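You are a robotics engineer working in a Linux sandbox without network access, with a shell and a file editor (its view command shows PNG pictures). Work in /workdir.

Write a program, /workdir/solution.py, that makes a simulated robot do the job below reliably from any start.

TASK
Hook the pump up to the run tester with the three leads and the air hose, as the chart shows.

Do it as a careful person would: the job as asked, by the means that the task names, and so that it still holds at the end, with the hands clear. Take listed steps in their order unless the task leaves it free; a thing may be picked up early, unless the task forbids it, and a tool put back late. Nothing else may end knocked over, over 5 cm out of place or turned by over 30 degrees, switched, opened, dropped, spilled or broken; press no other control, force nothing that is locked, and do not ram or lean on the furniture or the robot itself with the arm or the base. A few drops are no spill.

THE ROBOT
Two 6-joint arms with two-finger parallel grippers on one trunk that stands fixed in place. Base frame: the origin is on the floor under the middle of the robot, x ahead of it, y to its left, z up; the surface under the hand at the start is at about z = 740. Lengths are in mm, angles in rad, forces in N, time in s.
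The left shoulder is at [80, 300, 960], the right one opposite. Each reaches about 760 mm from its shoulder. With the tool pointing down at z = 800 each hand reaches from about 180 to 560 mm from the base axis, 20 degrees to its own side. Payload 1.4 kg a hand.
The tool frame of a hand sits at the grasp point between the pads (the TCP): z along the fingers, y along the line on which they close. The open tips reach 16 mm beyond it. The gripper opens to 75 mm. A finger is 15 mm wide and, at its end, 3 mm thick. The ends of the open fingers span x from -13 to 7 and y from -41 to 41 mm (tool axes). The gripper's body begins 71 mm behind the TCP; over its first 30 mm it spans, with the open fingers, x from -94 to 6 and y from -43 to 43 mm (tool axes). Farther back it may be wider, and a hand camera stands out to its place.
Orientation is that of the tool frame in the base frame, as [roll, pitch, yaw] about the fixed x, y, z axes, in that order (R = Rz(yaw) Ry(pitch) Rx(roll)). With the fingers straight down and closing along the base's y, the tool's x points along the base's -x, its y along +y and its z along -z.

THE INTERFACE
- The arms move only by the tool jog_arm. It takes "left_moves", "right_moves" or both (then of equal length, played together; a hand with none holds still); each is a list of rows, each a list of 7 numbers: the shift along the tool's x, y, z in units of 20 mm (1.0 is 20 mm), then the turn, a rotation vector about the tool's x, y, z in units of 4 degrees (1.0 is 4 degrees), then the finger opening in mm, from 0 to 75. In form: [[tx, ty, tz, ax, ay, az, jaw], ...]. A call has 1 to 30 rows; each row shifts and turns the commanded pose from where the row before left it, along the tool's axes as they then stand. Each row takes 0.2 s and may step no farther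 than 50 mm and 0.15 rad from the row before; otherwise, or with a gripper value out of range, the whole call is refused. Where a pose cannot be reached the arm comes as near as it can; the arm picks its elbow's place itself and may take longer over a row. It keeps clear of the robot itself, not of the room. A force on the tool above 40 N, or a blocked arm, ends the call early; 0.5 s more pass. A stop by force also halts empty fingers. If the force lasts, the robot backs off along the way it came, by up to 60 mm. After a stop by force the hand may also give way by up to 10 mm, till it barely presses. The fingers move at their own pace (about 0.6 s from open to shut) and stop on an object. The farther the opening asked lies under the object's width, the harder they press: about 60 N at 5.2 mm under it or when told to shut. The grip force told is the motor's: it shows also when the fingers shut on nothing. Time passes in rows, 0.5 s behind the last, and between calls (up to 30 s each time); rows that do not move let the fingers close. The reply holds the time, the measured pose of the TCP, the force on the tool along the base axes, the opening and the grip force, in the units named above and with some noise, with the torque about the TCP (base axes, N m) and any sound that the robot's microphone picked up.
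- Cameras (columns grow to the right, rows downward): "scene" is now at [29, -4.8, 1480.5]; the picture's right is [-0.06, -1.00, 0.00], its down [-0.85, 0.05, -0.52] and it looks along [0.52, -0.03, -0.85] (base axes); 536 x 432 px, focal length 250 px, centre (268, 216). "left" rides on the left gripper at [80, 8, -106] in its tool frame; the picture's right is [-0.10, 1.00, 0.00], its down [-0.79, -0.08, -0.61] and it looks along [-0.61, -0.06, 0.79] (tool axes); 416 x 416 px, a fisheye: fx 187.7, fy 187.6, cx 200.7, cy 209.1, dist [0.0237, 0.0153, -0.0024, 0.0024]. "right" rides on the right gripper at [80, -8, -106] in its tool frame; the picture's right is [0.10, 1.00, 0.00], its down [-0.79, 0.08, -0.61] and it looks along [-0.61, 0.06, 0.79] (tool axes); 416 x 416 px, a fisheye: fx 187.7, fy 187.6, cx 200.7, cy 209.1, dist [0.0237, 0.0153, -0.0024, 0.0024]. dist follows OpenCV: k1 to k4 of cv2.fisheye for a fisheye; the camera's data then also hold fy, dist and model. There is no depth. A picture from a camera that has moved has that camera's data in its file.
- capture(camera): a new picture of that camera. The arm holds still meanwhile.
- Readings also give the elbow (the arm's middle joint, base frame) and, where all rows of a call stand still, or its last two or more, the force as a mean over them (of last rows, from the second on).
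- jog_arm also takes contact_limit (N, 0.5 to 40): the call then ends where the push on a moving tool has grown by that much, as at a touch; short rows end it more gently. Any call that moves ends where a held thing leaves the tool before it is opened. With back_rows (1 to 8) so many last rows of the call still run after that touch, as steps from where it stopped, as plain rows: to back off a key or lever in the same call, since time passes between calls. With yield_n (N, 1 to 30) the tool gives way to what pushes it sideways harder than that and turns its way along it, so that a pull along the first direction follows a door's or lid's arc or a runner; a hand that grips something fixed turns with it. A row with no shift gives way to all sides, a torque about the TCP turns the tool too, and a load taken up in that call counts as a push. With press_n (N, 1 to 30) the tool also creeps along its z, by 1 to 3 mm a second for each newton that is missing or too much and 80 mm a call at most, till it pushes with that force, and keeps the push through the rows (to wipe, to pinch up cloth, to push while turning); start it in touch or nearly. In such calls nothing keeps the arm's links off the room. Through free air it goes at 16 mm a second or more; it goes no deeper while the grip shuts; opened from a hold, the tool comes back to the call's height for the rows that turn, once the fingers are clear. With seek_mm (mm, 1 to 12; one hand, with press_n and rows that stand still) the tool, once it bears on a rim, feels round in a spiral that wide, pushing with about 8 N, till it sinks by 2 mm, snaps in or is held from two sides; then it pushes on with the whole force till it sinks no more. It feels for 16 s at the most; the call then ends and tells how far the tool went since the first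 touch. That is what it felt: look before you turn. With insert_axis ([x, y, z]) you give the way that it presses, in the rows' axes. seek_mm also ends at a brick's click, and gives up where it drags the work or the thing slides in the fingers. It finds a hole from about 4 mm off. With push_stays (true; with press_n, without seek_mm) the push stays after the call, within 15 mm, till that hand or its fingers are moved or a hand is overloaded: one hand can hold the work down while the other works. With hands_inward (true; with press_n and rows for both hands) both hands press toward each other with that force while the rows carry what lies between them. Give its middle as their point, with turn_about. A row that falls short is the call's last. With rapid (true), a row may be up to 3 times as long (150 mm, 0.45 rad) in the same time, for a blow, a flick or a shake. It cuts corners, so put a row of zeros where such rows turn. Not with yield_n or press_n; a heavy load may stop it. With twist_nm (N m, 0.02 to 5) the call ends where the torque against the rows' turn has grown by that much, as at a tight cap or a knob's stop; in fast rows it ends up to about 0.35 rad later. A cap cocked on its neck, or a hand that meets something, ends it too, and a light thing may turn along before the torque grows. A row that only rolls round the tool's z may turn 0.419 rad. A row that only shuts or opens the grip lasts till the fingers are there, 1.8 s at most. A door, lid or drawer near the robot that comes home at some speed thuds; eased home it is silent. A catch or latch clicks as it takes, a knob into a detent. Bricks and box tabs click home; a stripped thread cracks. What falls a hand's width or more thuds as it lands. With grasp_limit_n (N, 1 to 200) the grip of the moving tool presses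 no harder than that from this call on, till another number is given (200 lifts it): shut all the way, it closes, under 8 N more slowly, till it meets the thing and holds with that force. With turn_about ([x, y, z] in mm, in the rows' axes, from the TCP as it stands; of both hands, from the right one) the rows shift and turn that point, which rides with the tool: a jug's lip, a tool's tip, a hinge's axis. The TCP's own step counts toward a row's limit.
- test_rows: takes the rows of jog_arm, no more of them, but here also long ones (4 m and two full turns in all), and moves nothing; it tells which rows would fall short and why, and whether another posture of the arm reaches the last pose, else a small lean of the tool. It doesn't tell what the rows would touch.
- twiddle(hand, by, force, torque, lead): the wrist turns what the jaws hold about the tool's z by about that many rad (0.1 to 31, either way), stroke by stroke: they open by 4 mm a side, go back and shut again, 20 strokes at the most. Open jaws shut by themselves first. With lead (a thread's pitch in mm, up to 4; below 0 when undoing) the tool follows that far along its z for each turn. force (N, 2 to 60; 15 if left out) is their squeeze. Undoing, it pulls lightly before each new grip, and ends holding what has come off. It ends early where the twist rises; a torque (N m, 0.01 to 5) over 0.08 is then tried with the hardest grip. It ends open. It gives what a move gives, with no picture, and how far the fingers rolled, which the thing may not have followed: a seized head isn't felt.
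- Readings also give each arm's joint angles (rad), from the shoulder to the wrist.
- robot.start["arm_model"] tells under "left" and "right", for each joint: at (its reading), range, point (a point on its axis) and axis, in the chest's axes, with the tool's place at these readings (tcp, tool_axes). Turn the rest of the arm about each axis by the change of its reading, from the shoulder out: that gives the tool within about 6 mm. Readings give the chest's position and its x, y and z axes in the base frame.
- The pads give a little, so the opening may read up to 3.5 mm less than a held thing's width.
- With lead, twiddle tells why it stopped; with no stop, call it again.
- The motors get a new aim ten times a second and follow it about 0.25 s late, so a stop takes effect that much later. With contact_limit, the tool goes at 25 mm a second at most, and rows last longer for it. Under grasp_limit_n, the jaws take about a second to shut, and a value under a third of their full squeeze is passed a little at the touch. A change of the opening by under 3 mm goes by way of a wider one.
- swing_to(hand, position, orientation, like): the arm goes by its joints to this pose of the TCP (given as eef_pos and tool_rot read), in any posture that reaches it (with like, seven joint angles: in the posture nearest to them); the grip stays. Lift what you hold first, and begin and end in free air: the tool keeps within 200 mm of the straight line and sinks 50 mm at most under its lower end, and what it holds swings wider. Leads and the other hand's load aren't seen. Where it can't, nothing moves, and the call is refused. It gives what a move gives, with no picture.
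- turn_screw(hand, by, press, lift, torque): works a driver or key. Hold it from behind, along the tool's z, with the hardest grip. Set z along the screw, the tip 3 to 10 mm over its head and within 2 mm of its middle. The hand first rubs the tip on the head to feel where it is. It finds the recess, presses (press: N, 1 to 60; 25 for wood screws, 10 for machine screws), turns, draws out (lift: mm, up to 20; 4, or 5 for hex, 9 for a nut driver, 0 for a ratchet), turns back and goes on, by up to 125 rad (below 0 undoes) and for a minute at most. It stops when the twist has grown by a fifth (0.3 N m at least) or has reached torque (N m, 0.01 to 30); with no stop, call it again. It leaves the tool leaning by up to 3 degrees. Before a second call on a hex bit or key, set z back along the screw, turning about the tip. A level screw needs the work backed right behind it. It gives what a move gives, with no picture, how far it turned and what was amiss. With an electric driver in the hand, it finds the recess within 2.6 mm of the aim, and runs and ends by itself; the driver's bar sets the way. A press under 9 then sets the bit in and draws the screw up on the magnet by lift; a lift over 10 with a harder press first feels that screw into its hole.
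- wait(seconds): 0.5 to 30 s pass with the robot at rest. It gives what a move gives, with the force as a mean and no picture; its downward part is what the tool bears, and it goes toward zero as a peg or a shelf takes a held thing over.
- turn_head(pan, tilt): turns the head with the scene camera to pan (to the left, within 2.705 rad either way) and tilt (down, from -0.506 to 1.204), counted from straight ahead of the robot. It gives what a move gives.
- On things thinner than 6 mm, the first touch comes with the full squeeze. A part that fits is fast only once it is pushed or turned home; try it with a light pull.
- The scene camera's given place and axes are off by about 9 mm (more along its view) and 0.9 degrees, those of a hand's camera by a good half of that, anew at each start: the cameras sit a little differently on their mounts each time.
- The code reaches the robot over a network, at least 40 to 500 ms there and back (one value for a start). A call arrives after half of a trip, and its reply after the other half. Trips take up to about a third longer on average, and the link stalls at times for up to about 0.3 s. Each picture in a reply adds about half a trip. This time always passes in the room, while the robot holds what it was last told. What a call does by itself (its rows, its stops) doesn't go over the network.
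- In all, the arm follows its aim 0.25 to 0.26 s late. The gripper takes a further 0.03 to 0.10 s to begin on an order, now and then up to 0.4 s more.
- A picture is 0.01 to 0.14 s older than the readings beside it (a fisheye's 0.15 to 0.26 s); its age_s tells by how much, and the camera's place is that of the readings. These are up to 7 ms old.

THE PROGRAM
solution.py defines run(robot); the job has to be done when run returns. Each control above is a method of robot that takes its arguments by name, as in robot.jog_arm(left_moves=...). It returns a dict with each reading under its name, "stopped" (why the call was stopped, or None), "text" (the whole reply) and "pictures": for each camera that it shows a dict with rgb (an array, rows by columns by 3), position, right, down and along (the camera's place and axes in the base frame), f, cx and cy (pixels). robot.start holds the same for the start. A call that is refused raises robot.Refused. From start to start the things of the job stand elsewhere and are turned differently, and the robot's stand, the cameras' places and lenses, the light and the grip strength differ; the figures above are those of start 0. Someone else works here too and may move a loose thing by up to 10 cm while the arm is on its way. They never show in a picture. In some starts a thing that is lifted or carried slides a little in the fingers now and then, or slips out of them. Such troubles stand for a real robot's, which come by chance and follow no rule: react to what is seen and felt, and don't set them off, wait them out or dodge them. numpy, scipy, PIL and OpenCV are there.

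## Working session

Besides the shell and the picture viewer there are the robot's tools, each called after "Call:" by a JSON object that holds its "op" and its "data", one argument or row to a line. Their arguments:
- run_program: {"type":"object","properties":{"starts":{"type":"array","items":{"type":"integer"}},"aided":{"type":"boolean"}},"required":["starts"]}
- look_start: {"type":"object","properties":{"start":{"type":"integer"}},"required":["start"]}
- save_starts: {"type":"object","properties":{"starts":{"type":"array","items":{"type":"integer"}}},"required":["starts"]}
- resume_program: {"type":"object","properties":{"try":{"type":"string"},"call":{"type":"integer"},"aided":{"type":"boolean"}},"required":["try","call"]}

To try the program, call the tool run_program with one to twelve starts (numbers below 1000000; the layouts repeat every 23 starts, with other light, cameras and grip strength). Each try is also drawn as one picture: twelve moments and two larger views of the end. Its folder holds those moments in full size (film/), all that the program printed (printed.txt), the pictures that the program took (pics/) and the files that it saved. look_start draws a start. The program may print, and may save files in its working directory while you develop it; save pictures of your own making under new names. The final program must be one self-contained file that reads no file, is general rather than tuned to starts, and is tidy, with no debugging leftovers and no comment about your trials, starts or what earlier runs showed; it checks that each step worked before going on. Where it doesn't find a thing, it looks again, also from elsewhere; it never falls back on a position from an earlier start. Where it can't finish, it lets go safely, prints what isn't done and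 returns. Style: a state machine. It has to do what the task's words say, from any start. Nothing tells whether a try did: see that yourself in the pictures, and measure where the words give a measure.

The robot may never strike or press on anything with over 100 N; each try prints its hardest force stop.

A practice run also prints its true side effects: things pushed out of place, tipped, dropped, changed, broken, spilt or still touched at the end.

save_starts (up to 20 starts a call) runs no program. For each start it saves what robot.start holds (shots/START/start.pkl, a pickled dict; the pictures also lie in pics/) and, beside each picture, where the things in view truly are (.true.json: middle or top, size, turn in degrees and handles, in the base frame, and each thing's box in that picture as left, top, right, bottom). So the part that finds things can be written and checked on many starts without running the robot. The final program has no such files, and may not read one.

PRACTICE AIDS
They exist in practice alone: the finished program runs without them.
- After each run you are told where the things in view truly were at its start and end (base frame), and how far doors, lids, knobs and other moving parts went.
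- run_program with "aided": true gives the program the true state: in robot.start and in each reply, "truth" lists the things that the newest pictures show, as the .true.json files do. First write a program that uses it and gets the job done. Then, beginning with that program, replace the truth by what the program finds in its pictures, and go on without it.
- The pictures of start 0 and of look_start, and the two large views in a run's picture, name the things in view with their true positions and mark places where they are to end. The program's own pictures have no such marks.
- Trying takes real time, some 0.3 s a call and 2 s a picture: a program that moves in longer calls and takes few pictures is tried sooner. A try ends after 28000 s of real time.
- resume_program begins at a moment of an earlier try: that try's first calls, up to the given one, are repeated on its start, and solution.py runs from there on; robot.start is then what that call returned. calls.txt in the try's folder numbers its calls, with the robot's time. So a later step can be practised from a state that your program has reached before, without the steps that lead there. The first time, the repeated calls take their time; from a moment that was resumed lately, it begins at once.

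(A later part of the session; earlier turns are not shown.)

```bash
cd /workdir; cat src/e_arm.py src/f_plan.py
```

```text
# --------------------------------------------------------------------- arms

class Setback(Exception):
    """A step did not work; the job may go on another way."""


FINGER = np.array([[7, 0, 16], [7, 3, 16], [-8, 0, 16], [-8, 3, 16], [6, 8, -5], [5, 25, -55], [5, 26, -70],
                   [5, 0, -70], [-70, 0, -48], [-88, 0, -66], [-88, 20, -66]], float)
BODY = corners((-94, 6, -46, 46, -105, -67))
EYE = np.array([80.0, 0, -106])
CAMERA = corners((66, 92, -24, 24, -122, -104))
WRIST = corners((-50, 45, -42, 42, -205, -115))
HULL = np.vstack([filled(part) for part in (BODY, CAMERA, WRIST)])
FINGER_HULL = np.vstack([FINGER[:4], filled(FINGER)])
STIFFNESS = 1000 * np.array([80, 80, 80, 10, 10, 10])  # N mm per rad, joint by joint
SLACK = np.array([16, 20, 10, 22, 16, 12]) / 1000  # rad; a joint that turns back stands still for less than this
BACKLASH = 0.0023  # rad either way between motor and link, in the one joint that gravity does not load


def fingers(opening):
    return [(FINGER + [0, opening / 2, 0]) * [1, side, 1] for side in (1, -1)]


def lowest(poses, opening):
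    """The height of the hand's lowest point over the table."""
    return carry(poses, np.vstack([*fingers(opening), HULL]))[..., 2].min(-1) - TABLE


class Arm:
    """One arm with its camera.  All its poses are true ones, by its calibration."""

    def __init__(self, robot, name):
        self.robot, self.name = robot, name
        self.side = 1 if name == 'left' else -1
        self.chain = Chain(robot.start['arm_model'][name], np.array(robot.start['chest position']))
        self.sightings, self.tips, self.touches = [], [], []
        self.balance = np.ones(3, np.float32)
        self.load = np.zeros(6)
        self.sounds = []
        self.swivel = robot.start[name + '_joint angles'][0]
        self.note(robot.start)
        self.mount = inv(self.chain.forward(self.angles)) @ View(robot.start['pictures'][name]).pose
        self.adjust(np.zeros(13))
        self.jaw = min(75.0, self.opening)
        self.parking = shift(200, 540 * self.side, 1000) @ turn(z=55 * self.side) @ hand(20)

    def adjust(self, fit):
        """Take on a calibration: joint offsets, the camera's seat, and the error of its ranges in per cent."""
        self.fit, self.bias, self.stretch = fit, np.radians(fit[:6]), fit[12] / 100
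        self.camera = self.mount @ shift(*fit[6:9]) @ turn(*fit[9:12])

    def note(self, reply):
        reading = shift(*reply[self.name + '_eef_pos'])
        reading[:3, :3] = Rotation.from_euler('xyz', reply[self.name + '_tool_rot']).as_matrix()
        motors = np.array(reply[self.name + '_joint angles'])[Chain.JOINTS]
        self.swivel = np.clip(self.swivel, motors[0] - BACKLASH, motors[0] + BACKLASH)
        self.lag = np.r_[motors[0] - self.swivel, np.zeros(5)]
        self.angles = self.chain.solve(reading[None], motors)[0][0] - self.lag
        self.opening = reply[self.name + '_opening']
        for heard in re.findall('heard:.*', reply.get('text', '')):
            self.sounds += re.findall('snap|click|pop', heard)

    @property
    def pose(self):
        return self.chain.forward(self.angles + self.bias)

    @property
    def latched(self):
        return bool(self.sounds) and self.sounds[-1] != 'pop'

    def solve(self, poses):
        """Joint readings for true poses, and their room to the stops (below 0: out of reach)."""
        angles, reached = self.chain.solve(np.asarray(poses))
        angles -= self.bias
        return angles, np.where(reached, self.chain.room(angles), -1)

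    def jog(self, rows, **options):
        reply = self.robot.jog_arm(**{self.name + '_moves': rows}, **options)
        self.note(reply)
        return reply['stopped']

    def still(self, count):
        return [[0.0] * 6 + [self.jaw]] * count

    def follow(self, postures, **options):
        """Go through these postures; tells why the arm stopped early, if it did."""
        poses = self.chain.forward(np.vstack([self.angles + self.load, postures]))
        steps = inv(poses[:-1]) @ poses[1:]
        rows = np.column_stack([steps[:, :3, 3] / 20, rotvec(steps) / 4, np.full(len(steps), self.jaw)]).tolist()
        rows += self.still(0 if options else 1)
        self.load = np.zeros(6)
        for first in range(0, len(rows), 30):
            stopped = self.jog(rows[first:first + 30], **options)
            if stopped:
                return stopped
        return None

    def straight(self, goal, step, load=0.0):
        """Aims on the straight way to a pose, the last one beyond it by a load."""
        postures, room = self.solve(line(self.pose, goal, step, np.abs(load - self.load).max() / 0.025))
        if room.min() < -0.02:
            raise Setback('the arm does not reach')
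        return postures + np.linspace(self.load, load + np.zeros(6), len(postures) + 1)[1:]

    def move(self, goal, step=15):
        stopped = self.follow(self.straight(goal, step))
        if stopped:
            raise Setback(stopped)

    def press(self, goal, force, point):
        """Aim at a pose and, by the give of the joints, beyond it, so as to bear on a point with a force."""
        _, pivots, axes = self.chain.links(self.angles + self.bias)
        aims = self.straight(goal, 3, np.cross(axes[0], point - pivots[0]) @ force / STIFFNESS)
        stopped = self.follow(aims)
        if not stopped:
            self.load = aims[-1] - self.angles
        return stopped

    def rise(self, height):
        """Lift the hand straight up, or up and back as far as the arm reaches."""
        goals = np.array([shift(-back, 0, height * part) @ self.pose for part in (1, 0.5) for back in (0, 25)])
        self.move(goals[(self.solve(goals)[1] > 0).argmax()])

    def approach(self, goal, way):
        """Come to a pose along a way, each joint with its slack taken up, so that the hand can go straight on."""
        (before, there), room = self.solve([shift(*-way) @ goal, goal])
        if room.min() < -0.02:
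            raise Setback('the arm does not reach')
        before += np.where(there > before - 0.001, -SLACK, SLACK)
        self.swivel = before[0]
        stopped = self.follow([*self.sweep([self.angles, before], 15), before, *self.sweep([before, there], 4), there])
        if stopped:
            raise Setback(stopped)

    def settle(self, goal, way, tolerances, tries):
        """Approach a pose again and again, till the hand is within the tolerances along x, y and z."""
        for _ in range(tries):
            self.approach(goal, way)
            if (np.abs(self.pose - goal)[:3, 3] < tolerances).all():
                break

    def touch_down(self, goal):
        """Sink toward a pose that should put the fingertips on the table; tells how far above it they touch."""
        for _ in range(2):
            self.follow(self.straight(shift(z=-16) @ goal, 4), contact_limit=7)
            if self.pose[2, 3] < goal[2, 3] + 4:
                break
        return self.pose[2, 3] - goal[2, 3]

    def grip(self, opening):
        aim, self.jaw = self.angles + self.load, float(opening)
        self.jog(self.still(2))
        self.load = aim - self.angles

    def clearance(self, angles, opening, solids):
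        """For each posture the least distance of hand, wrist and forearm from the solids."""
        if not len(angles):
            return np.zeros(0)
        poses, joints, axes = self.chain.links(angles + self.bias)
        blade = FINGER_HULL + [0, opening / 2, 0]
        points = carry(poses, np.vstack([HULL, blade, blade * [1, -1, 1]]))
        balls = np.concatenate([np.linspace(joints[:, 2], joints[:, 3], 6, axis=1),
                                np.linspace(joints[:, 3], joints[:, 4] + 28 * axes[:, 4], 3, axis=1)], 1)
        radii = np.r_[np.zeros(points.shape[1]), np.full(balls.shape[1], 45)]
        points = np.concatenate([points, balls], 1)
        least = np.full(len(poses), np.inf)
        for frame, boxes in solids:
            local = carry(inv(frame), points).astype(np.float32)
            for box in np.reshape(boxes, (-1, 3, 2)).astype(np.float32):
                gaps = np.maximum(box[:, 0] - local, local - box[:, 1])
                outside = np.linalg.norm(np.maximum(gaps, 0), axis=2) + np.minimum(gaps.max(2), 0)
                least = np.minimum(least, (outside - radii).min(1))
        return least

    def sweep(self, postures, step):
        """Postures on the way through the given ones, near enough for a row each."""
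        way = []
        for start, end in zip(postures, postures[1:]):
            poses = self.chain.forward(np.linspace(start, end, 11))
            moves = inv(poses[:-1]) @ poses[1:]
            longest = max(np.linalg.norm(moves[:, :3, 3], axis=1).max() / step,
                          np.linalg.norm(rotvec(moves), axis=1).max() / 6)
            way.extend(np.linspace(start, end, int(10 * longest) + 2)[1:])
        return np.array(way)

    def travel(self, goal, solids, margin=20, step=36, height=100):
        """Go to a pose through free air, over the cables, by the first of several ways that is clear."""
        ends = np.array([self.pose, goal])
        ends[:, 2, 3] += np.maximum(0, height - lowest(ends, self.jaw))
        home = shift(300, 250 * self.side, 960) @ hand(15)
        raised = [shift(-back, 0, up) @ ends for back, up in ((0, 0), (45, 0), (0, 60), (60, 60), (110, 130), (0, 190))]
        for way in (*raised, *([first, home, last] for first, last in raised), []):
            postures, room = self.solve([*way, goal])
            if room[-1] < 0:
                break
            angles = self.sweep([self.angles, *postures[room >= 0]], step)
            check = np.vstack([self.angles, angles])
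            gaps = self.clearance(check, self.jaw, solids)
            heights = lowest(self.chain.forward(check + self.bias), self.jaw)
            if (gaps.min() >= min(margin, gaps[0] - 1, gaps[-1] - 1)
                    and heights.min() >= min(40, heights[0] - 8, heights[-1] - 8)):
                stopped = self.follow(angles)
                if stopped or distance(self.pose, goal) > 25:
                    raise Setback(stopped or 'the arm fell short')
                return
        raise Setback('no free way')

    def look(self):
        view = View(self.robot.capture(camera=self.name)['pictures'][self.name])
        self.angles = self.chain.solve((view.pose @ inv(self.mount))[None], self.angles)[0][0] - self.lag
        view.pose = self.pose @ self.camera
        for part in (*fingers(self.opening), BODY, WRIST):
            blot(view.free, view.image_of(carry(inv(self.camera), filled(part))))
        view.free[np.hypot(*(np.indices(view.free.shape).T - view.centre[::-1]).T) > 208] = 0
        view.free = cv2.erode(view.free, np.ones((7, 7)))
        return view

    def sight_tips(self):
        """Note where the fingertips show against the mat."""
        view = self.look()
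        colour = blur(view.rgb - view.rgb.mean(2, keepdims=True), 0.6)
        along, across = np.meshgrid(np.arange(-26, 26, 0.25), np.arange(-22, 22, 0.25), indexing='ij')
        for side in (1, -1):
            tip = np.array([6.5, side * (self.opening / 2 + 1.5), 16])
            end, shaft = view.image_of(carry(inv(self.camera), [tip, tip + [0, 2 * side, -12]]))
            ahead = (end - shaft) / np.linalg.norm(end - shaft)
            aside = np.array([-ahead[1], ahead[0]])
            pixels = end + along[..., None] * ahead + across[..., None] * aside
            patch = np.linalg.norm(cv2.remap(colour, pixels.astype(np.float32), None, cv2.INTER_CUBIC), axis=2)
            level = (np.median(patch[along > 0]) + np.percentile(patch[along < -18], 10)) / 2
            labels = cv2.connectedComponents((patch < level).astype(np.uint8))[1]
            if labels[0].any():
                finger = labels == np.bincount(labels[0][labels[0] > 0]).argmax()
                reach = along[finger].max()
                middle = across[finger & (along > reach - 4)].mean()
                self.tips.append((view, tip, end + reach * ahead + middle * aside))

    def tip_errors(self):
        if not self.tips:
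            return np.zeros((0, 2))
        views, tips, pixels = zip(*self.tips)
        return views[0].image_of(carry(inv(self.camera), tips)) - pixels

    def misfit(self):
        """How far the calibration is from all that was seen and felt, in units of the expected error."""
        parts = [self.fit / [0.7, 0.7, 0.7, 2.5, 2.5, 3, 4, 4, 6, 0.35, 0.35, 0.35, 1.5], self.tip_errors() / 0.5]
        if self.sightings:
            panels, angles, seen = map(np.array, zip(*self.sightings))
            middles = np.array([[panel.middle] for panel in panels])
            seen[:, :3, 3] += self.stretch * carry(seen, middles)[:, 0]
            offsets = inv([panel.pose for panel in panels]) @ self.chain.forward(angles + self.bias) @ self.camera @ seen
            parts += [(carry(offsets, middles) - middles) / 0.8, rotvec(offsets) / 0.7]
        if self.touches:
            parts.append(lowest(self.chain.forward(self.touches + self.bias), 22) / 0.8)
        return np.concatenate([part.ravel() for part in parts])


def refit(arms, panels):
    """Fit the calibration of the arms and the places of the panels together."""
    before = [panel.pose for panel in panels]

    def errors(values):
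        moves = values[26:].reshape(2, 4)
        for arm, fit in zip(arms, values[:26].reshape(2, 13)):
            arm.adjust(fit.copy())
        for panel, pose, move in zip(panels, before, moves):
            panel.pose = pose @ shift(*move[:3]) @ turn(z=move[3])
        standing = [((panel.pose[2, 3] - TABLE - panel.height) / 2, heading(panel.pose) / 0.5) for panel in panels]
        return np.concatenate([moves[:, :2].ravel() / 100, *standing, *(arm.misfit() for arm in arms)])

    start = np.concatenate([*(arm.fit for arm in arms), np.zeros(8)])
    errors(least_squares(errors, start, loss='soft_l1', f_scale=1.5, ftol=1e-4).x)


# ----------------------------------------------------------------- planning

LEAN = 49  # the hand's body then clears the panel, and its camera the table
TETHER = 350
RUN_UP = shift(-110, 0, 28)
ROBOT = np.eye(4), [(-150, 145, -430, 430, 795, 872), (-20, 130, 235, 365, 870, 1010), (-20, 130, -365, -235, 870, 1010)]
PLACES = np.array([shift(x, y, TABLE) for x in range(282, 480, 28) for y in range(-420, 480, 35)])
HEADINGS = np.array([turn(z=angle) for angle in range(-90, 91, 30)])
SPOTS = (PLACES[:, None] @ HEADINGS[1:-1]).reshape(-1, 4, 4)


@dataclass
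class Plan:
    """A grasp and what follows it: 'plug' it into the panel, 'move' it to the target, or 'pull' its cable there."""
    kind: str
    cost: float
    arm: Arm
    handle: np.ndarray
    width: float
    grasp: np.ndarray
    opening: float
    panel: Panel = None
    target: np.ndarray = None


def cheapest(plans):
    return min((plan for plan in plans if np.isfinite(plan.cost)), key=lambda plan: plan.cost, default=None)


def grasp_for(width, opening, lean, roll=0, flip=0):
    """The tool in a lying plug's frame: fingertips on the table, beside the middle of its body."""
    axes = turn(z=flip) @ hand(lean, roll)
    up = (turn(z=flip) @ turn(x=roll))[:3, 2]
    low = carry(axes, np.vstack(fingers(opening)))[:, 2].min()
    return shift(*([-12 - 16 * axes[0, 2], 0, 0] - up * (width / 2 + low) / up[2])) @ axes


def strain(arm, poses, opening, solids, margin=5, heights=(0, 45)):
    """The cost of going down to each pose: high near joint stops and solids, infinite beyond."""
    cost = np.zeros(len(poses))
    for height in heights:
        able = np.flatnonzero(np.isfinite(cost))
        if len(able):
            angles, room = arm.solve(shift(z=height) @ poses[able])
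            gaps = np.full(len(able), -1.0)
            gaps[room > 0.05] = arm.clearance(angles[room > 0.05], opening, solids)
            cost[able] += np.where(gaps < margin, np.inf,
                                   60 * np.maximum(0, 0.25 - room) + 2.5 * np.maximum(0, 14 - gaps))
    return cost


class Planner:
    """Chooses how to take up a plug, and where to lay one that cannot go to its socket as it lies."""

    def __init__(self, arms, leads, solids):
        grasp = grasp_for(13, 24, LEAN)
        self.arms, self.failures = arms, []
        self.reach, self.ease = {}, {}
        for arm in arms:
            for lead in leads:
                for panel in lead.labels:
                    pose = lead.socket(panel) @ grasp
                    able = (arm.solve([shift(20, 0, 20) @ pose])[1][0] > 0.3
                            and np.isfinite(strain(arm, pose[None], 20, solids)[0]))
                    self.reach[arm, lead, panel] = 0.03 * abs(pose[1, 3] - 300 * arm.side) if able else np.inf
            poses = shift(z=6.5) @ PLACES[:, None] @ HEADINGS @ grasp
            costs = strain(arm, poses.reshape(-1, 4, 4), 24, solids, 25).reshape(len(PLACES), -1)
            swung = np.minimum(costs, 35)
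            self.ease[arm] = (costs[:, 1:-1] + swung[:, :-2] + swung[:, 2:]).ravel()
        self.scene = self.solids = None

    def penalty(self, kind, handle):
        return 45 * sum(kind == failed and distance(handle, place) < 40 for failed, place in self.failures)

    def tension(self, lead, targets, overhang=0):
        """How far each target is beyond the easy reach of a lead that is plugged in at its other end."""
        return sum(np.maximum(0, apart(targets, lead.socket(panel)) + overhang - TETHER) for panel in lead.plugged)

    def spots(self, lead, plug):
        """For each spot, how poor a place it is to lay this plug."""
        outline = carry(SPOTS, [[x, 0, 0] for x in (8, -12, -30)])
        others, anything = (self.scene.at(self.scene.space(but), outline).min(1) for but in (lead, None))
        ease = np.min([self.ease[arm] + self.reach[arm, lead, panel] for arm in self.arms for panel in lead.wanting], 0)
        return (2 * np.maximum(0, 36 - others) + 0.5 * np.maximum(0, 36 - anything) + np.where(others < 8, np.inf, 0)
                + 0.04 * apart(SPOTS, plug) + 1.5 * self.tension(lead, SPOTS)
                + np.where(np.isfinite(ease), ease, 150 + 0.2 * np.abs(SPOTS[:, 1, 3])))

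    def choose(self, lead, plug, arms, ground):
        """The cheapest plan for a plug with any of these arms, or None."""
        plans = []
        for least, options in ((-10, self.plugging), (25, self.moving), (85, self.pulling)):
            if all(plan.cost > least for plan in plans):
                plans += options(lead, plug, arms, ground, least)
        return cheapest(plans)

    def plugging(self, lead, plug, arms, ground, base):
        width = 2 * lead.radius
        for arm, play in product(arms, (7, 11, 15)):
            panel = min(lead.wanting, key=lambda panel: self.reach[arm, lead, panel])
            grasp = grasp_for(width, width + play, LEAN)
            cost = (base + self.reach[arm, lead, panel] + strain(arm, (plug @ grasp)[None], width + play, self.solids)[0]
                    + 0.7 * (15 - play) + 140 * ground.crowding(plug, width, width + play) + self.penalty('plug', plug))
            yield Plan('plug', cost, arm, plug, width, grasp, width + play, panel)

    def moving(self, lead, plug, arms, ground, base):
        width = 2 * lead.radius
        targets = shift(z=lead.radius) @ SPOTS
        costs = (base + self.spots(lead, plug) + 100 * (apart(SPOTS, plug) < 20) + self.penalty('move', plug)
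                 + 0.05 * np.abs(rotvec(inv(plug) @ targets)[:, 2]))
        for arm in arms:
            ways = [(cost + 0.7 * (14 - play) + 110 * ground.crowding(plug, width, width + play), grasp, width + play)
                    for play in (8, 14) for cost, grasp in self.grasps(arm, plug, width, width + play, (0, 18, -18))]
            for cost, grasp, opening in sorted(ways, key=lambda way: way[0])[:8]:
                total, target = self.landing(arm, grasp, targets, costs, RUN_UP)
                yield Plan('move', cost + total, arm, plug, width, grasp, opening, target=target)

    def pulling(self, lead, plug, arms, ground, base):
        """Plans that pinch the cable behind a plug and draw the plug out by it."""
        width, opening, handles = lead.thickness, lead.thickness + 14, []
        for handle in ground.strands(lead):
            behind, aside = np.abs((inv(plug) @ handle @ shift(-12))[:2, 3])
            if np.hypot(behind, aside) > 52 and all(apart(handle, lead.socket(panel)) > 150 for panel in lead.plugged):
                cost = base + 0.08 * behind + 0.3 * aside + 110 * ground.crowding(handle, width, opening)
                handles.append((cost + self.penalty('pull', handle), handle))
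        space = self.scene.space(lead)
        for cost, handle in sorted(handles, key=lambda pair: pair[0])[:12]:
            length, gaps = apart(handle, plug), apart(PLACES, plug) + 1
            trailing = PLACES[:, :3, 3] + (plug - PLACES)[:, :3, 3] * (length / gaps)[:, None]
            room = self.scene.at(space, np.stack([trailing, PLACES[:, :3, 3]], 1))
            targets = np.tile(handle, (len(PLACES), 1, 1))
            targets[:, :2, 3] = PLACES[:, :2, 3]
            costs = (cost + 0.5 * np.abs(gaps - length - 110) + np.maximum(0, [55, 20] - room).sum(1)
                     + 0.5 * np.maximum(0, np.abs(trailing[:, 0] - 375) - 60) + 1.5 * self.tension(lead, targets, length))
            for arm in arms:
                for taking, grasp in self.grasps(arm, handle, width, opening, (0,))[:1]:
                    total, target = self.landing(arm, grasp, targets, costs)
                    yield Plan('pull', taking + total, arm, handle, width, grasp, opening, target=target)

    def grasps(self, arm, handle, width, opening, rolls):
        """The ways for an arm to take a handle, as (cost, grasp), the best first."""
        ways = list(product((0, 25, -20, LEAN), rolls, (0, 180)))
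        grasps = np.array([grasp_for(width, opening, *way) for way in ways])
        costs = strain(arm, handle @ grasps, opening, self.solids) + [2 * abs(roll) + abs(lean) / 20 for lean, roll, _ in ways]
        return [(costs[way], grasps[way]) for way in np.argsort(costs) if np.isfinite(costs[way])]

    def landing(self, arm, grasp, targets, costs, approach=None):
        """The best of the targets for what an arm holds, as (cost, target)."""
        near = np.linalg.norm(targets[:, :2, 3] - arm.chain.point[0, :2], axis=1) < 620
        best = np.argsort(np.where(near, costs, np.inf))[:20 if approach is None else 90]
        costs, targets = costs[best], targets[best]
        costs += strain(arm, targets @ grasp, 22, self.solids, 15)
        if approach is not None:
            costs += strain(arm, targets @ approach @ grasp, 22, self.solids, 20, (0,))
            costs += 0.5 * np.maximum(0, 270 - (targets @ approach)[:, 0, 3])
        return costs.min(), targets[costs.argmin()]
```

```bash
cd /workdir; cat src/g_job.py src/z_run.py
```

```text
# ------------------------------------------------------------------ the job

class Job:
    """The state machine.  Each state is a method that returns the next one."""
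    TABLE_AREA = (130, -700), (720, 700)
    AIMS = (0, 1), (0, 2.5), (1.5, 2), (-1.5, 2), (0, 5), (0, -1)  # across and up from the socket's middle, try by try
    MOST_SETBACKS = 14
    MOST_ROUNDS = 80

    def __init__(self, robot):
        self.robot = robot
        self.panels = make_panels()
        self.arms = [Arm(robot, name) for name in ('left', 'right')]
        self.leads = make_leads(*self.panels)
        self.scene_fix = np.eye(4)
        self.scene = self.planner = self.aim = self.plan = self.socket = self.hold = None
        self.lead = self.leads[0]
        self.rounds = self.misses = 0

    def run(self):
        ways_out = {self.find_panels: self.give_up, self.calibrate: self.give_up, self.give_up: None,
                    self.enter: self.withdraw, self.push: self.withdraw,
                    self.bring: self.set_aside, self.measure: self.set_aside, self.withdraw: self.set_aside,
                    self.set_aside: self.put_down, self.lay_down: self.put_down, self.get_clear: self.survey}
        state = self.find_panels
        while state:
            try:
                state = state()
            except (Setback, self.robot.Refused) as trouble:
                print(f'{state.__name__}: {trouble}')
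                self.lead.setbacks += 1
                state = ways_out.get(state, self.get_clear)

    # what the states share

    def solids(self):
        plugs = [(lead.socket(panel), [(-38, 0, -8, 8, -8, 8)]) for lead in self.leads for panel in lead.plugged]
        return [ROBOT, *((panel.pose, panel.solids) for panel in self.panels if panel.pose is not None), *plugs]

    def park(self, *arms):
        for arm in arms or self.arms:
            if distance(arm.pose, arm.parking) > 40:
                arm.travel(arm.parking, self.solids(), 30, 45)

    def park_other(self, arm):
        self.park(self.arms[arm is self.arms[0]])

    def look_over(self):
        view = View(self.robot.capture(camera='scene')['pictures']['scene'])
        view.pose = self.scene_fix @ view.pose
        return view

    def go_to_any(self, arm, poses, costs, margin):
        """Go to the cheapest of these poses that the arm reaches in the clear; tells whether there was one."""
        poses = np.array(poses)
        angles, room = arm.solve(poses)
        able = np.flatnonzero((room > 0.08) & (lowest(poses, arm.jaw) > 30))
        able = able[arm.clearance(angles[able], arm.jaw, self.solids()) > margin]
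        if not len(able):
            return False
        costs = np.array(costs, float) + 6 * np.abs(angles - arm.angles).max(1)
        arm.travel(poses[able[costs[able].argmin()]], self.solids(), margin)
        return True

    def face_panel(self, arm, panel, yaw, lean, roll, slope, margin=25, nearest=160):
        """Bring the camera as near to a panel as the hand allows, from one direction."""
        ranges = range(nearest, nearest + 180, 15)
        axes = turn(z=yaw) @ hand(lean, roll)
        eyes = [panel.pose @ shift(*panel.middle) @ turn(z=yaw) @ turn(y=slope) @ shift(-back) for back in ranges]
        return self.go_to_any(arm, [shift(*eye[:3, 3] - carry(axes, EYE)) @ axes for eye in eyes], ranges, margin)

    def sight_panel(self, arm, panel, search):
        """Measure a panel with the hand's camera and refit the calibration."""
        view, guess = arm.look(), panel.pose
        if search:
            about = shift(*panel.middle)
            guess = panel.search(view, [guess @ about @ shift(x) @ turn(x=roll) @ inv(about)
                                        for x in range(-30, 31, 15) for roll in (-5, 0, 5)], 60, 45)[1]
        found, match = panel.align(view, guess, (2, 1, 0.5))
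        if match > 0.85:
            arm.sightings.append((panel, arm.angles, inv(view.pose) @ found))
            refit(self.arms, self.panels)

    def sight_fingers(self, arm):
        """Find the camera's seat from how the fingertips show against bare mat."""
        places = [(x, arm.side * y) for x in range(260, 420, 30) for y in range(0, 460, 30)]
        space = self.scene.space()
        for _ in range(4):
            patches = np.array([[(x + 25, y + aside) for aside in (-50, 0, 50)] for x, y in places], float)
            costs = -np.minimum(self.scene.at(space, patches).min(1), 70)
            arm.jaw = 70.0
            self.go_to_any(arm, [shift(*place, TABLE + 65) @ hand() for place in places], costs, 45)
            arm.tips = []
            for opening in (70, 45, 22):
                arm.grip(opening)
                arm.sight_tips()
            refit(self.arms, self.panels)
            if (np.linalg.norm(arm.tip_errors(), axis=1) < 1.1).sum() >= 5:
                return
            places = [place for place in places if np.linalg.norm(place - arm.pose[:2, 3]) > 50]

    def look_down(self, arm, place, heights=(180, 215, 260), facing=None):
        """The table about a place as the hand's camera sees it from above, or None if it cannot."""
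        self.park_other(arm)
        ways = np.array(list(product(range(-150, 181, 30), (0, -15, 15), heights, (0, 13, 24))), float)
        yaws, leans, heights, slants = ways.T
        backs = heights * np.tan(np.radians(leans + slants))
        poses = np.array([shift(*place, TABLE) @ turn(z=yaw) @ shift(*[-back, 0, height] - carry(hand(lean), EYE))
                          @ hand(lean) for yaw, lean, back, height in zip(yaws, leans, backs, heights)])
        around = [[*place, TABLE + 7]] + 14 * np.array([[1, 0, 0], [-1, 0, 0], [0, 1, 0], [0, -1, 0]])
        hidden = shaded(carry(poses, [EYE]), around, self.solids()[1:]).mean(1)
        costs = 0.15 * heights + 50 * np.abs(backs) / heights + 0.1 * np.abs(leans) + 200 * hidden
        if facing is not None:
            costs += 6 * (1 - np.cos(np.radians(yaws - facing)))
        if not self.go_to_any(arm, poses, costs, 18):
            return None
        ground = Ground(arm.look(), np.subtract(place, 300), np.add(place, 300), self.leads, self.solids()[1:])
        arm.balance = ground.balance
        return ground

    def look_closely(self, arm, plug):
        """The arm that got a view of a plug, the given one if it can, and that view."""
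        for arm in sorted(self.arms, key=lambda other: other is not arm):
            ground = self.look_down(arm, (plug @ shift(-12))[:2, 3], facing=heading(plug))
            if ground:
                return arm, ground
        self.lead.phantoms.append(plug)
        raise Setback(f'no view of the {self.lead.name}')

    def aim_at(self, plugs, ground):
        """Settle the plug to look at closely, and the arm that looks.  One that lies against a panel goes first."""
        plugs = [plug for plug in plugs if self.gap(plug) < 45][:1] or plugs
        plans = [(self.planner.choose(self.lead, plug, self.arms, ground), plug) for plug in plugs]
        plan, plug = min(plans, key=lambda pair: pair[0].cost if pair[0] else np.inf)
        self.aim = plan.arm if plan else self.arms[int(plug[1, 3] < 0)], plug

    def gap(self, plug):
        """The distance of a plug's middle from the pump or the tester."""
        return min(np.linalg.norm(np.clip(local, box[:, 0], box[:, 1]) - local) for panel in self.panels
                   for local in [(inv(panel.pose) @ plug @ shift(-12))[:3, 3]]
                   for box in np.reshape(panel.solids, (-1, 3, 2)))

    def delay(self, lead, plugs):
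        """Leads near the panels go first; those that are hemmed in or gave trouble go later."""
        hemmed = sum(self.scene.crowding(plug, 2 * lead.radius, 2 * lead.radius + 11) for plug in plugs)
        return (min((self.gap(plug) for plug in plugs), default=400) + 100 * hemmed + 60 * lead.setbacks
                - 200 * len(lead.plugged) - 100 * (lead is self.lead and self.rounds > 1))

    def held(self):
        """The pose of the plug in the fingers."""
        return self.plan.arm.pose @ inv(self.hold)

    def bear(self, shoulder, force=0):
        """Aim the held plug at a place in the socket's frame and push it inward; tells of an early stop.

        A hard push slants downward, along the fingers, which spares the soft wrist.
        """
        pose = self.socket @ shift(*shoulder)
        push = pose[:3, :3] @ [force, 0, min(0, 10 - force)]
        return self.plan.arm.press(pose @ self.hold, push, carry(pose, [PIN / 2, 0, 0]))

    def shoulder(self):
        """Where the held plug's shoulder is in the socket's frame."""
        return (inv(self.socket) @ self.held())[:3, 3]

    # the states

    def find_panels(self):
        for arm in self.arms:
            arm.move(shift(-90, 0, max(0, 930 - arm.pose[2, 3])) @ arm.pose @ turn(y=-10), 35)
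            self.park(arm)
        pan, tilt = self.robot.start['head pan, tilt']
        for aside, down in ((0, 0), (0.3, -0.1), (-0.3, -0.1), (0, -0.25)):
            if aside or down:
                self.robot.turn_head(pan=pan + aside, tilt=tilt + down)
            view = self.look_over()
            found = [panel.search(view, [shift(x, 0, TABLE + panel.height) for x in range(340, 720, 5)], 600, 0)
                     for panel in self.panels]
            if min(score for score, _ in found) > 0.6:
                for panel, (_, pose) in zip(self.panels, found):
                    panel.pose = pose
                self.scene = Ground(view, *self.TABLE_AREA, self.leads, self.solids()[1:])
                return self.calibrate
        raise Setback('the pump and the tester are not both in sight')

    def calibrate(self):
        """Each hand looks at its fingertips, at its own panel from many sides, and at the other one."""
        first_seen = np.mean([panel.pose[:2, 3] for panel in self.panels], 0)
        for arm, (own, other) in zip(self.arms, (self.panels, self.panels[::-1])):
            self.sight_fingers(arm)
            arm.jaw = 75.0
            for direction in ((0, 47, 0, 25), (30, 50, 20, 22), (-25, 42, 20, 32), (-30, 50, -20, 22),
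                              (25, 42, -20, 32), (0, 66, 0, 10), (0, 30, 0, 42)):
                unsure = len(arm.sightings) < 2
                if self.face_panel(arm, own, *direction, 50 if unsure else 25):
                    self.sight_panel(arm, own, unsure)
            if len(arm.sightings) < 3:
                raise Setback(f'the {arm.name} hand does not see its panel')
            for yaw in (-10, -35):
                if self.face_panel(arm, other, yaw * arm.side, 47, 0, 25, 50):
                    self.sight_panel(arm, other, True)
            self.park(arm)
        self.scene_fix = shift(*np.mean([panel.pose[:2, 3] for panel in self.panels], 0) - first_seen)
        self.planner = Planner(self.arms, self.leads, self.solids())
        return self.survey

    def survey(self):
        """Look over the table and settle which plug to take next."""
        self.plan = None
        self.rounds += 1
        if self.rounds > self.MOST_ROUNDS:
            return self.give_up
        self.park()
        if any('pop' in arm.sounds for arm in self.arms) or not any(lead.wanting for lead in self.leads):
            return self.verify
        hopeful = [lead for lead in self.leads if lead.wanting and lead.setbacks < self.MOST_SETBACKS]
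        if not hopeful:
            return self.give_up
        self.planner.solids = self.solids()
        self.planner.scene = self.scene = Ground(self.look_over(), *self.TABLE_AREA, self.leads, self.solids()[1:])
        plugs = {lead: self.scene.loose_plugs(lead) for lead in hopeful}
        self.lead = min(hopeful, key=lambda lead: self.delay(lead, plugs[lead]))
        if not plugs[self.lead]:
            return self.search
        self.aim_at(plugs[self.lead], self.scene)
        return self.inspect

    def search(self):
        """Look for the lead's plugs with the hands' cameras, from several places."""
        for arm in self.arms:
            for x, y in ((380, 40), (430, 280), (400, 500)):
                ground = self.look_down(arm, (x, y * arm.side), (240, 280, 320))
                plugs = ground and ground.loose_plugs(self.lead)
                if plugs:
                    self.aim_at(plugs, ground)
                    return self.inspect
        return self.fish

    def fish(self):
        """With no plug to be seen, draw the lead out by its cable where a plug may be hidden."""
        lead = self.lead
        strands = sorted(self.scene.strands(lead), key=lambda pose: np.hypot(pose[0, 3] - 390, pose[1, 3] / 3))
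        ends = [*lead.phantoms, *strands[-1:]]
        if not ends:
            raise Setback(f'the {lead.name} is not in sight')
        end = ends[self.rounds % len(ends)]
        arm, ground = self.look_closely(self.arms[int(end[1, 3] < 0)], end)
        self.plan = cheapest(self.planner.pulling(lead, end, [arm], ground, 0))
        if not self.plan:
            raise Setback(f'no way to grasp the {lead.name}')
        return self.pick

    def inspect(self):
        """Measure the plug from close by and plan the grasp anew."""
        lead, (arm, plug) = self.lead, self.aim
        for _ in range(4):
            arm, ground = self.look_closely(arm, plug)
            found = [(distance(pose @ shift(-12), plug @ shift(-12)), score, pose) for score, pose in ground.plugs(lead)]
            found = [(strayed, score, pose) for strayed, score, pose in found if score > (0.6 if strayed > 30 else 0.5)]
            if not found:
                break
            strayed, _, plug = min(found, key=lambda candidate: candidate[0] - 300 * candidate[1])
            if strayed > 40:
                continue
            plan = self.planner.choose(lead, plug, self.arms, ground)
            if not plan:
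                lead.phantoms.append(plug)
                raise Setback(f'no way to grasp the {lead.name}')
            own = plan if plan.arm is arm else self.planner.choose(lead, plug, [arm], ground)
            if own and own.cost < plan.cost + 15:
                self.plan = own
                return self.pick
            arm = plan.arm
        lead.phantoms.append(plug)
        raise Setback(f'no plug of the {lead.name} lies here')

    def pick(self):
        """Set the fingertips on the table beside the handle, shut them and lift."""
        plan, arm = self.plan, self.plan.arm
        self.planner.failures.append((plan.kind, plan.handle))
        goal = plan.handle @ plan.grasp
        arm.jaw = plan.opening
        arm.travel(shift(z=45) @ goal, self.solids())
        arm.settle(shift(z=17) @ goal, np.array([0, 0, -15]), (1.6, 1.6, 4), 3)
        if arm.touch_down(goal) > 7:
            raise Setback('the fingers came down on something')
        arm.press(arm.pose, [0, 0, -4], carry(arm.pose, [0, 0, 16]))
        touch, height = arm.angles, (arm.pose - goal)[2, 3]
        arm.grip(0)
        if not max(0.8, plan.width - 4.5) < arm.opening < plan.width + 0.3:
            raise Setback(f'the fingers shut to {arm.opening} mm')
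        if -10 < height < 5:
            arm.touches.append(touch)
        if plan.kind == 'plug':
            tool = inv(plan.handle) @ arm.pose
            grasp = grasp_for(plan.width, 0, np.degrees(np.arctan2(tool[0, 2], -tool[2, 2])))
            plan.grasp = shift(tool[0, 3] - grasp[0, 3]) @ grasp
        self.lead.phantoms.clear()
        arm.move(shift(z=25 if plan.kind == 'pull' else 50) @ arm.pose)
        return self.bring if plan.kind == 'plug' else self.lay_down

    def lay_down(self):
        """Carry what is held to the target; a plug comes in pin first, so that its cable trails."""
        plan, arm = self.plan, self.plan.arm
        goal = plan.target @ plan.grasp
        if plan.kind == 'pull':
            arm.travel(shift(z=25) @ goal, self.solids(), step=18, height=25)
        else:
            arm.travel(plan.target @ RUN_UP @ plan.grasp, self.solids(), step=22)
        arm.move(shift(z=10) @ goal)
        arm.touch_down(goal)
        return self.get_clear

    def bring(self):
        plan = self.plan
        self.socket, self.hold, self.misses = self.lead.socket(plan.panel), plan.grasp, 0
        plan.arm.travel(self.socket @ shift(-PIN - 35, 0, 35) @ self.hold, self.solids(), step=22)
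        return self.measure

    def measure(self):
        """Hold the plug before its socket, and measure both in one picture."""
        lead, plan, arm, panel = self.lead, self.plan, self.plan.arm, self.plan.panel
        for _ in range(2):
            arm.approach(self.socket @ shift(-PIN - 12) @ self.hold, 12 * self.socket[:3, 0])
            view = arm.look()
            seat = seat_of(view, arm.balance, lead, self.held())
            if seat is None:
                raise Setback('the plug does not show between the fingers')
            self.hold = inv(seat) @ self.hold
            if not np.isfinite(strain(arm, (self.socket @ self.hold)[None], 13, self.solids()[:3], 2, (0,))[0]):
                raise Setback('the plug sits too far askew')
            if abs(rotvec(seat)[1]) < 3:
                break
        found, match = panel.align(view, panel.pose, (3, 1.5, 0.5), 30)
        place = carry(found, [0, -panel.sockets[lead.labels[panel]], 0])
        error = place + arm.stretch * (place - view.pose[:3, 3]) - lead.socket(panel)[:3, 3]
        if match > 0.7 and np.linalg.norm(error) < 15:
            self.socket = shift(*error) @ lead.socket(panel)
        return self.enter

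    def enter(self):
        """Slide the pin into the socket's mouth, and feel whether it is held there."""
        arm, aim = self.plan.arm, self.AIMS[self.misses]
        arm.sounds = [sound for sound in arm.sounds if sound == 'pop']
        arm.settle(self.socket @ shift(-PIN - 9, *aim) @ self.hold, 12 * self.socket[:3, 0], (3, 0.8, 1.3), 3)
        goal = (-3, *aim)
        for force in (0, 5, 9):
            self.bear(goal, force)
            depth, across, up = self.shoulder()
            if not arm.latched and (abs(across) > 5 or not -7 < up < 7):
                return self.withdraw
            goal = depth + 2, across, up
        return self.push if arm.latched or depth > -9 else self.withdraw

    def push(self):
        """Push harder and harder, till the plug snaps home, and ease off."""
        arm, (_, across, up) = self.plan.arm, self.shoulder()
        for force in (12, 15, 18, 22):
            slid = self.shoulder()[2] < up - 4
            if arm.latched or slid or self.bear((self.shoulder()[0] + 2, across, up), force):
                break
        self.bear((self.shoulder()[0] - 5, across / 2, up / 2))
        return self.release if arm.latched else self.withdraw

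    def withdraw(self):
        """Back out along the socket's axis, for another try if one is left."""
        self.plan.arm.move(shift(*-(PIN + 12 + self.shoulder()[0]) * self.socket[:3, 0]) @ self.plan.arm.pose, 6)
        self.misses += 1
        if self.misses == len(self.AIMS):
            self.planner.reach[self.plan.arm, self.lead, self.plan.panel] += 25
            raise Setback('the plug does not go home')
        return self.measure

    def release(self):
        self.lead.plugged.add(self.plan.panel)
        self.planner.failures.pop()
        self.plan.arm.grip(self.plan.width + 6)
        self.plan.arm.move(shift(-14, 0, 50) @ self.plan.arm.pose)
        refit(self.arms, self.panels)
        return self.survey

    def set_aside(self):
        """Choose a good spot for a plug that has to be taken up afresh."""
        plan = self.plan
        if plan.arm.opening < 2:
            return self.get_clear
        costs = self.planner.spots(self.lead, self.held())
        cost, plan.target = self.planner.landing(plan.arm, plan.grasp, shift(z=plan.width / 2) @ SPOTS, costs, RUN_UP)
        return self.lay_down if np.isfinite(cost) else self.put_down

    def put_down(self):
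        """Lower what is held where it is, or a little farther from the panels."""
        arm = self.plan.arm
        if arm.opening > 0.8:
            down = shift(z=-lowest(arm.pose, 0)) @ arm.pose
            goals = np.array([shift(-back, 0, 0) @ down for back in range(0, 130, 20)])
            goal = goals[np.isfinite(strain(arm, goals, 22, self.solids(), 8)).argmax()]
            arm.move(shift((goal - down)[0, 3]) @ arm.pose)
            arm.move(shift(z=15) @ goal)
            arm.touch_down(goal)
        return self.get_clear

    def get_clear(self):
        """Let go and lift the hands."""
        for arm in self.arms:
            if distance(arm.pose, arm.parking) > 40:
                if arm.jaw == 0:
                    arm.grip(max(arm.opening + 16, 22))
                arm.rise(50)
        return self.survey

    def verify(self):
        """See that each plug still sits in its socket."""
        along, across = np.mgrid[-22:-5:2, -3:4:1.5]
        body = np.stack([along, across, 0 * along], -1)
        for arm, panel in zip(self.arms, self.panels):
            arm.jaw, arm.sounds = 75.0, []
            if self.face_panel(arm, panel, 0, 20, 0, 48, nearest=250):
                view = arm.look()
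                for lead in self.leads:
                    rgb = view.sample(view.rgb, carry(lead.socket(panel), body))
                    if panel in lead.plugged and lead.tint(hues_of(rgb * arm.balance)).mean() < 0.15:
                        print(f'verify: the {lead.name} has come out of {lead.labels[panel]}')
                        lead.plugged.remove(panel)
            self.park(arm)
        if any(lead.wanting for lead in self.leads):
            return self.survey
        print('All eight plugs are home.')
        return None

    def give_up(self):
        for lead in self.leads:
            for panel in lead.wanting:
                print(f'Not done: the {lead.name} is not in {lead.labels[panel]}.')
        self.park()


def run(robot):
    Job(robot).run()
```

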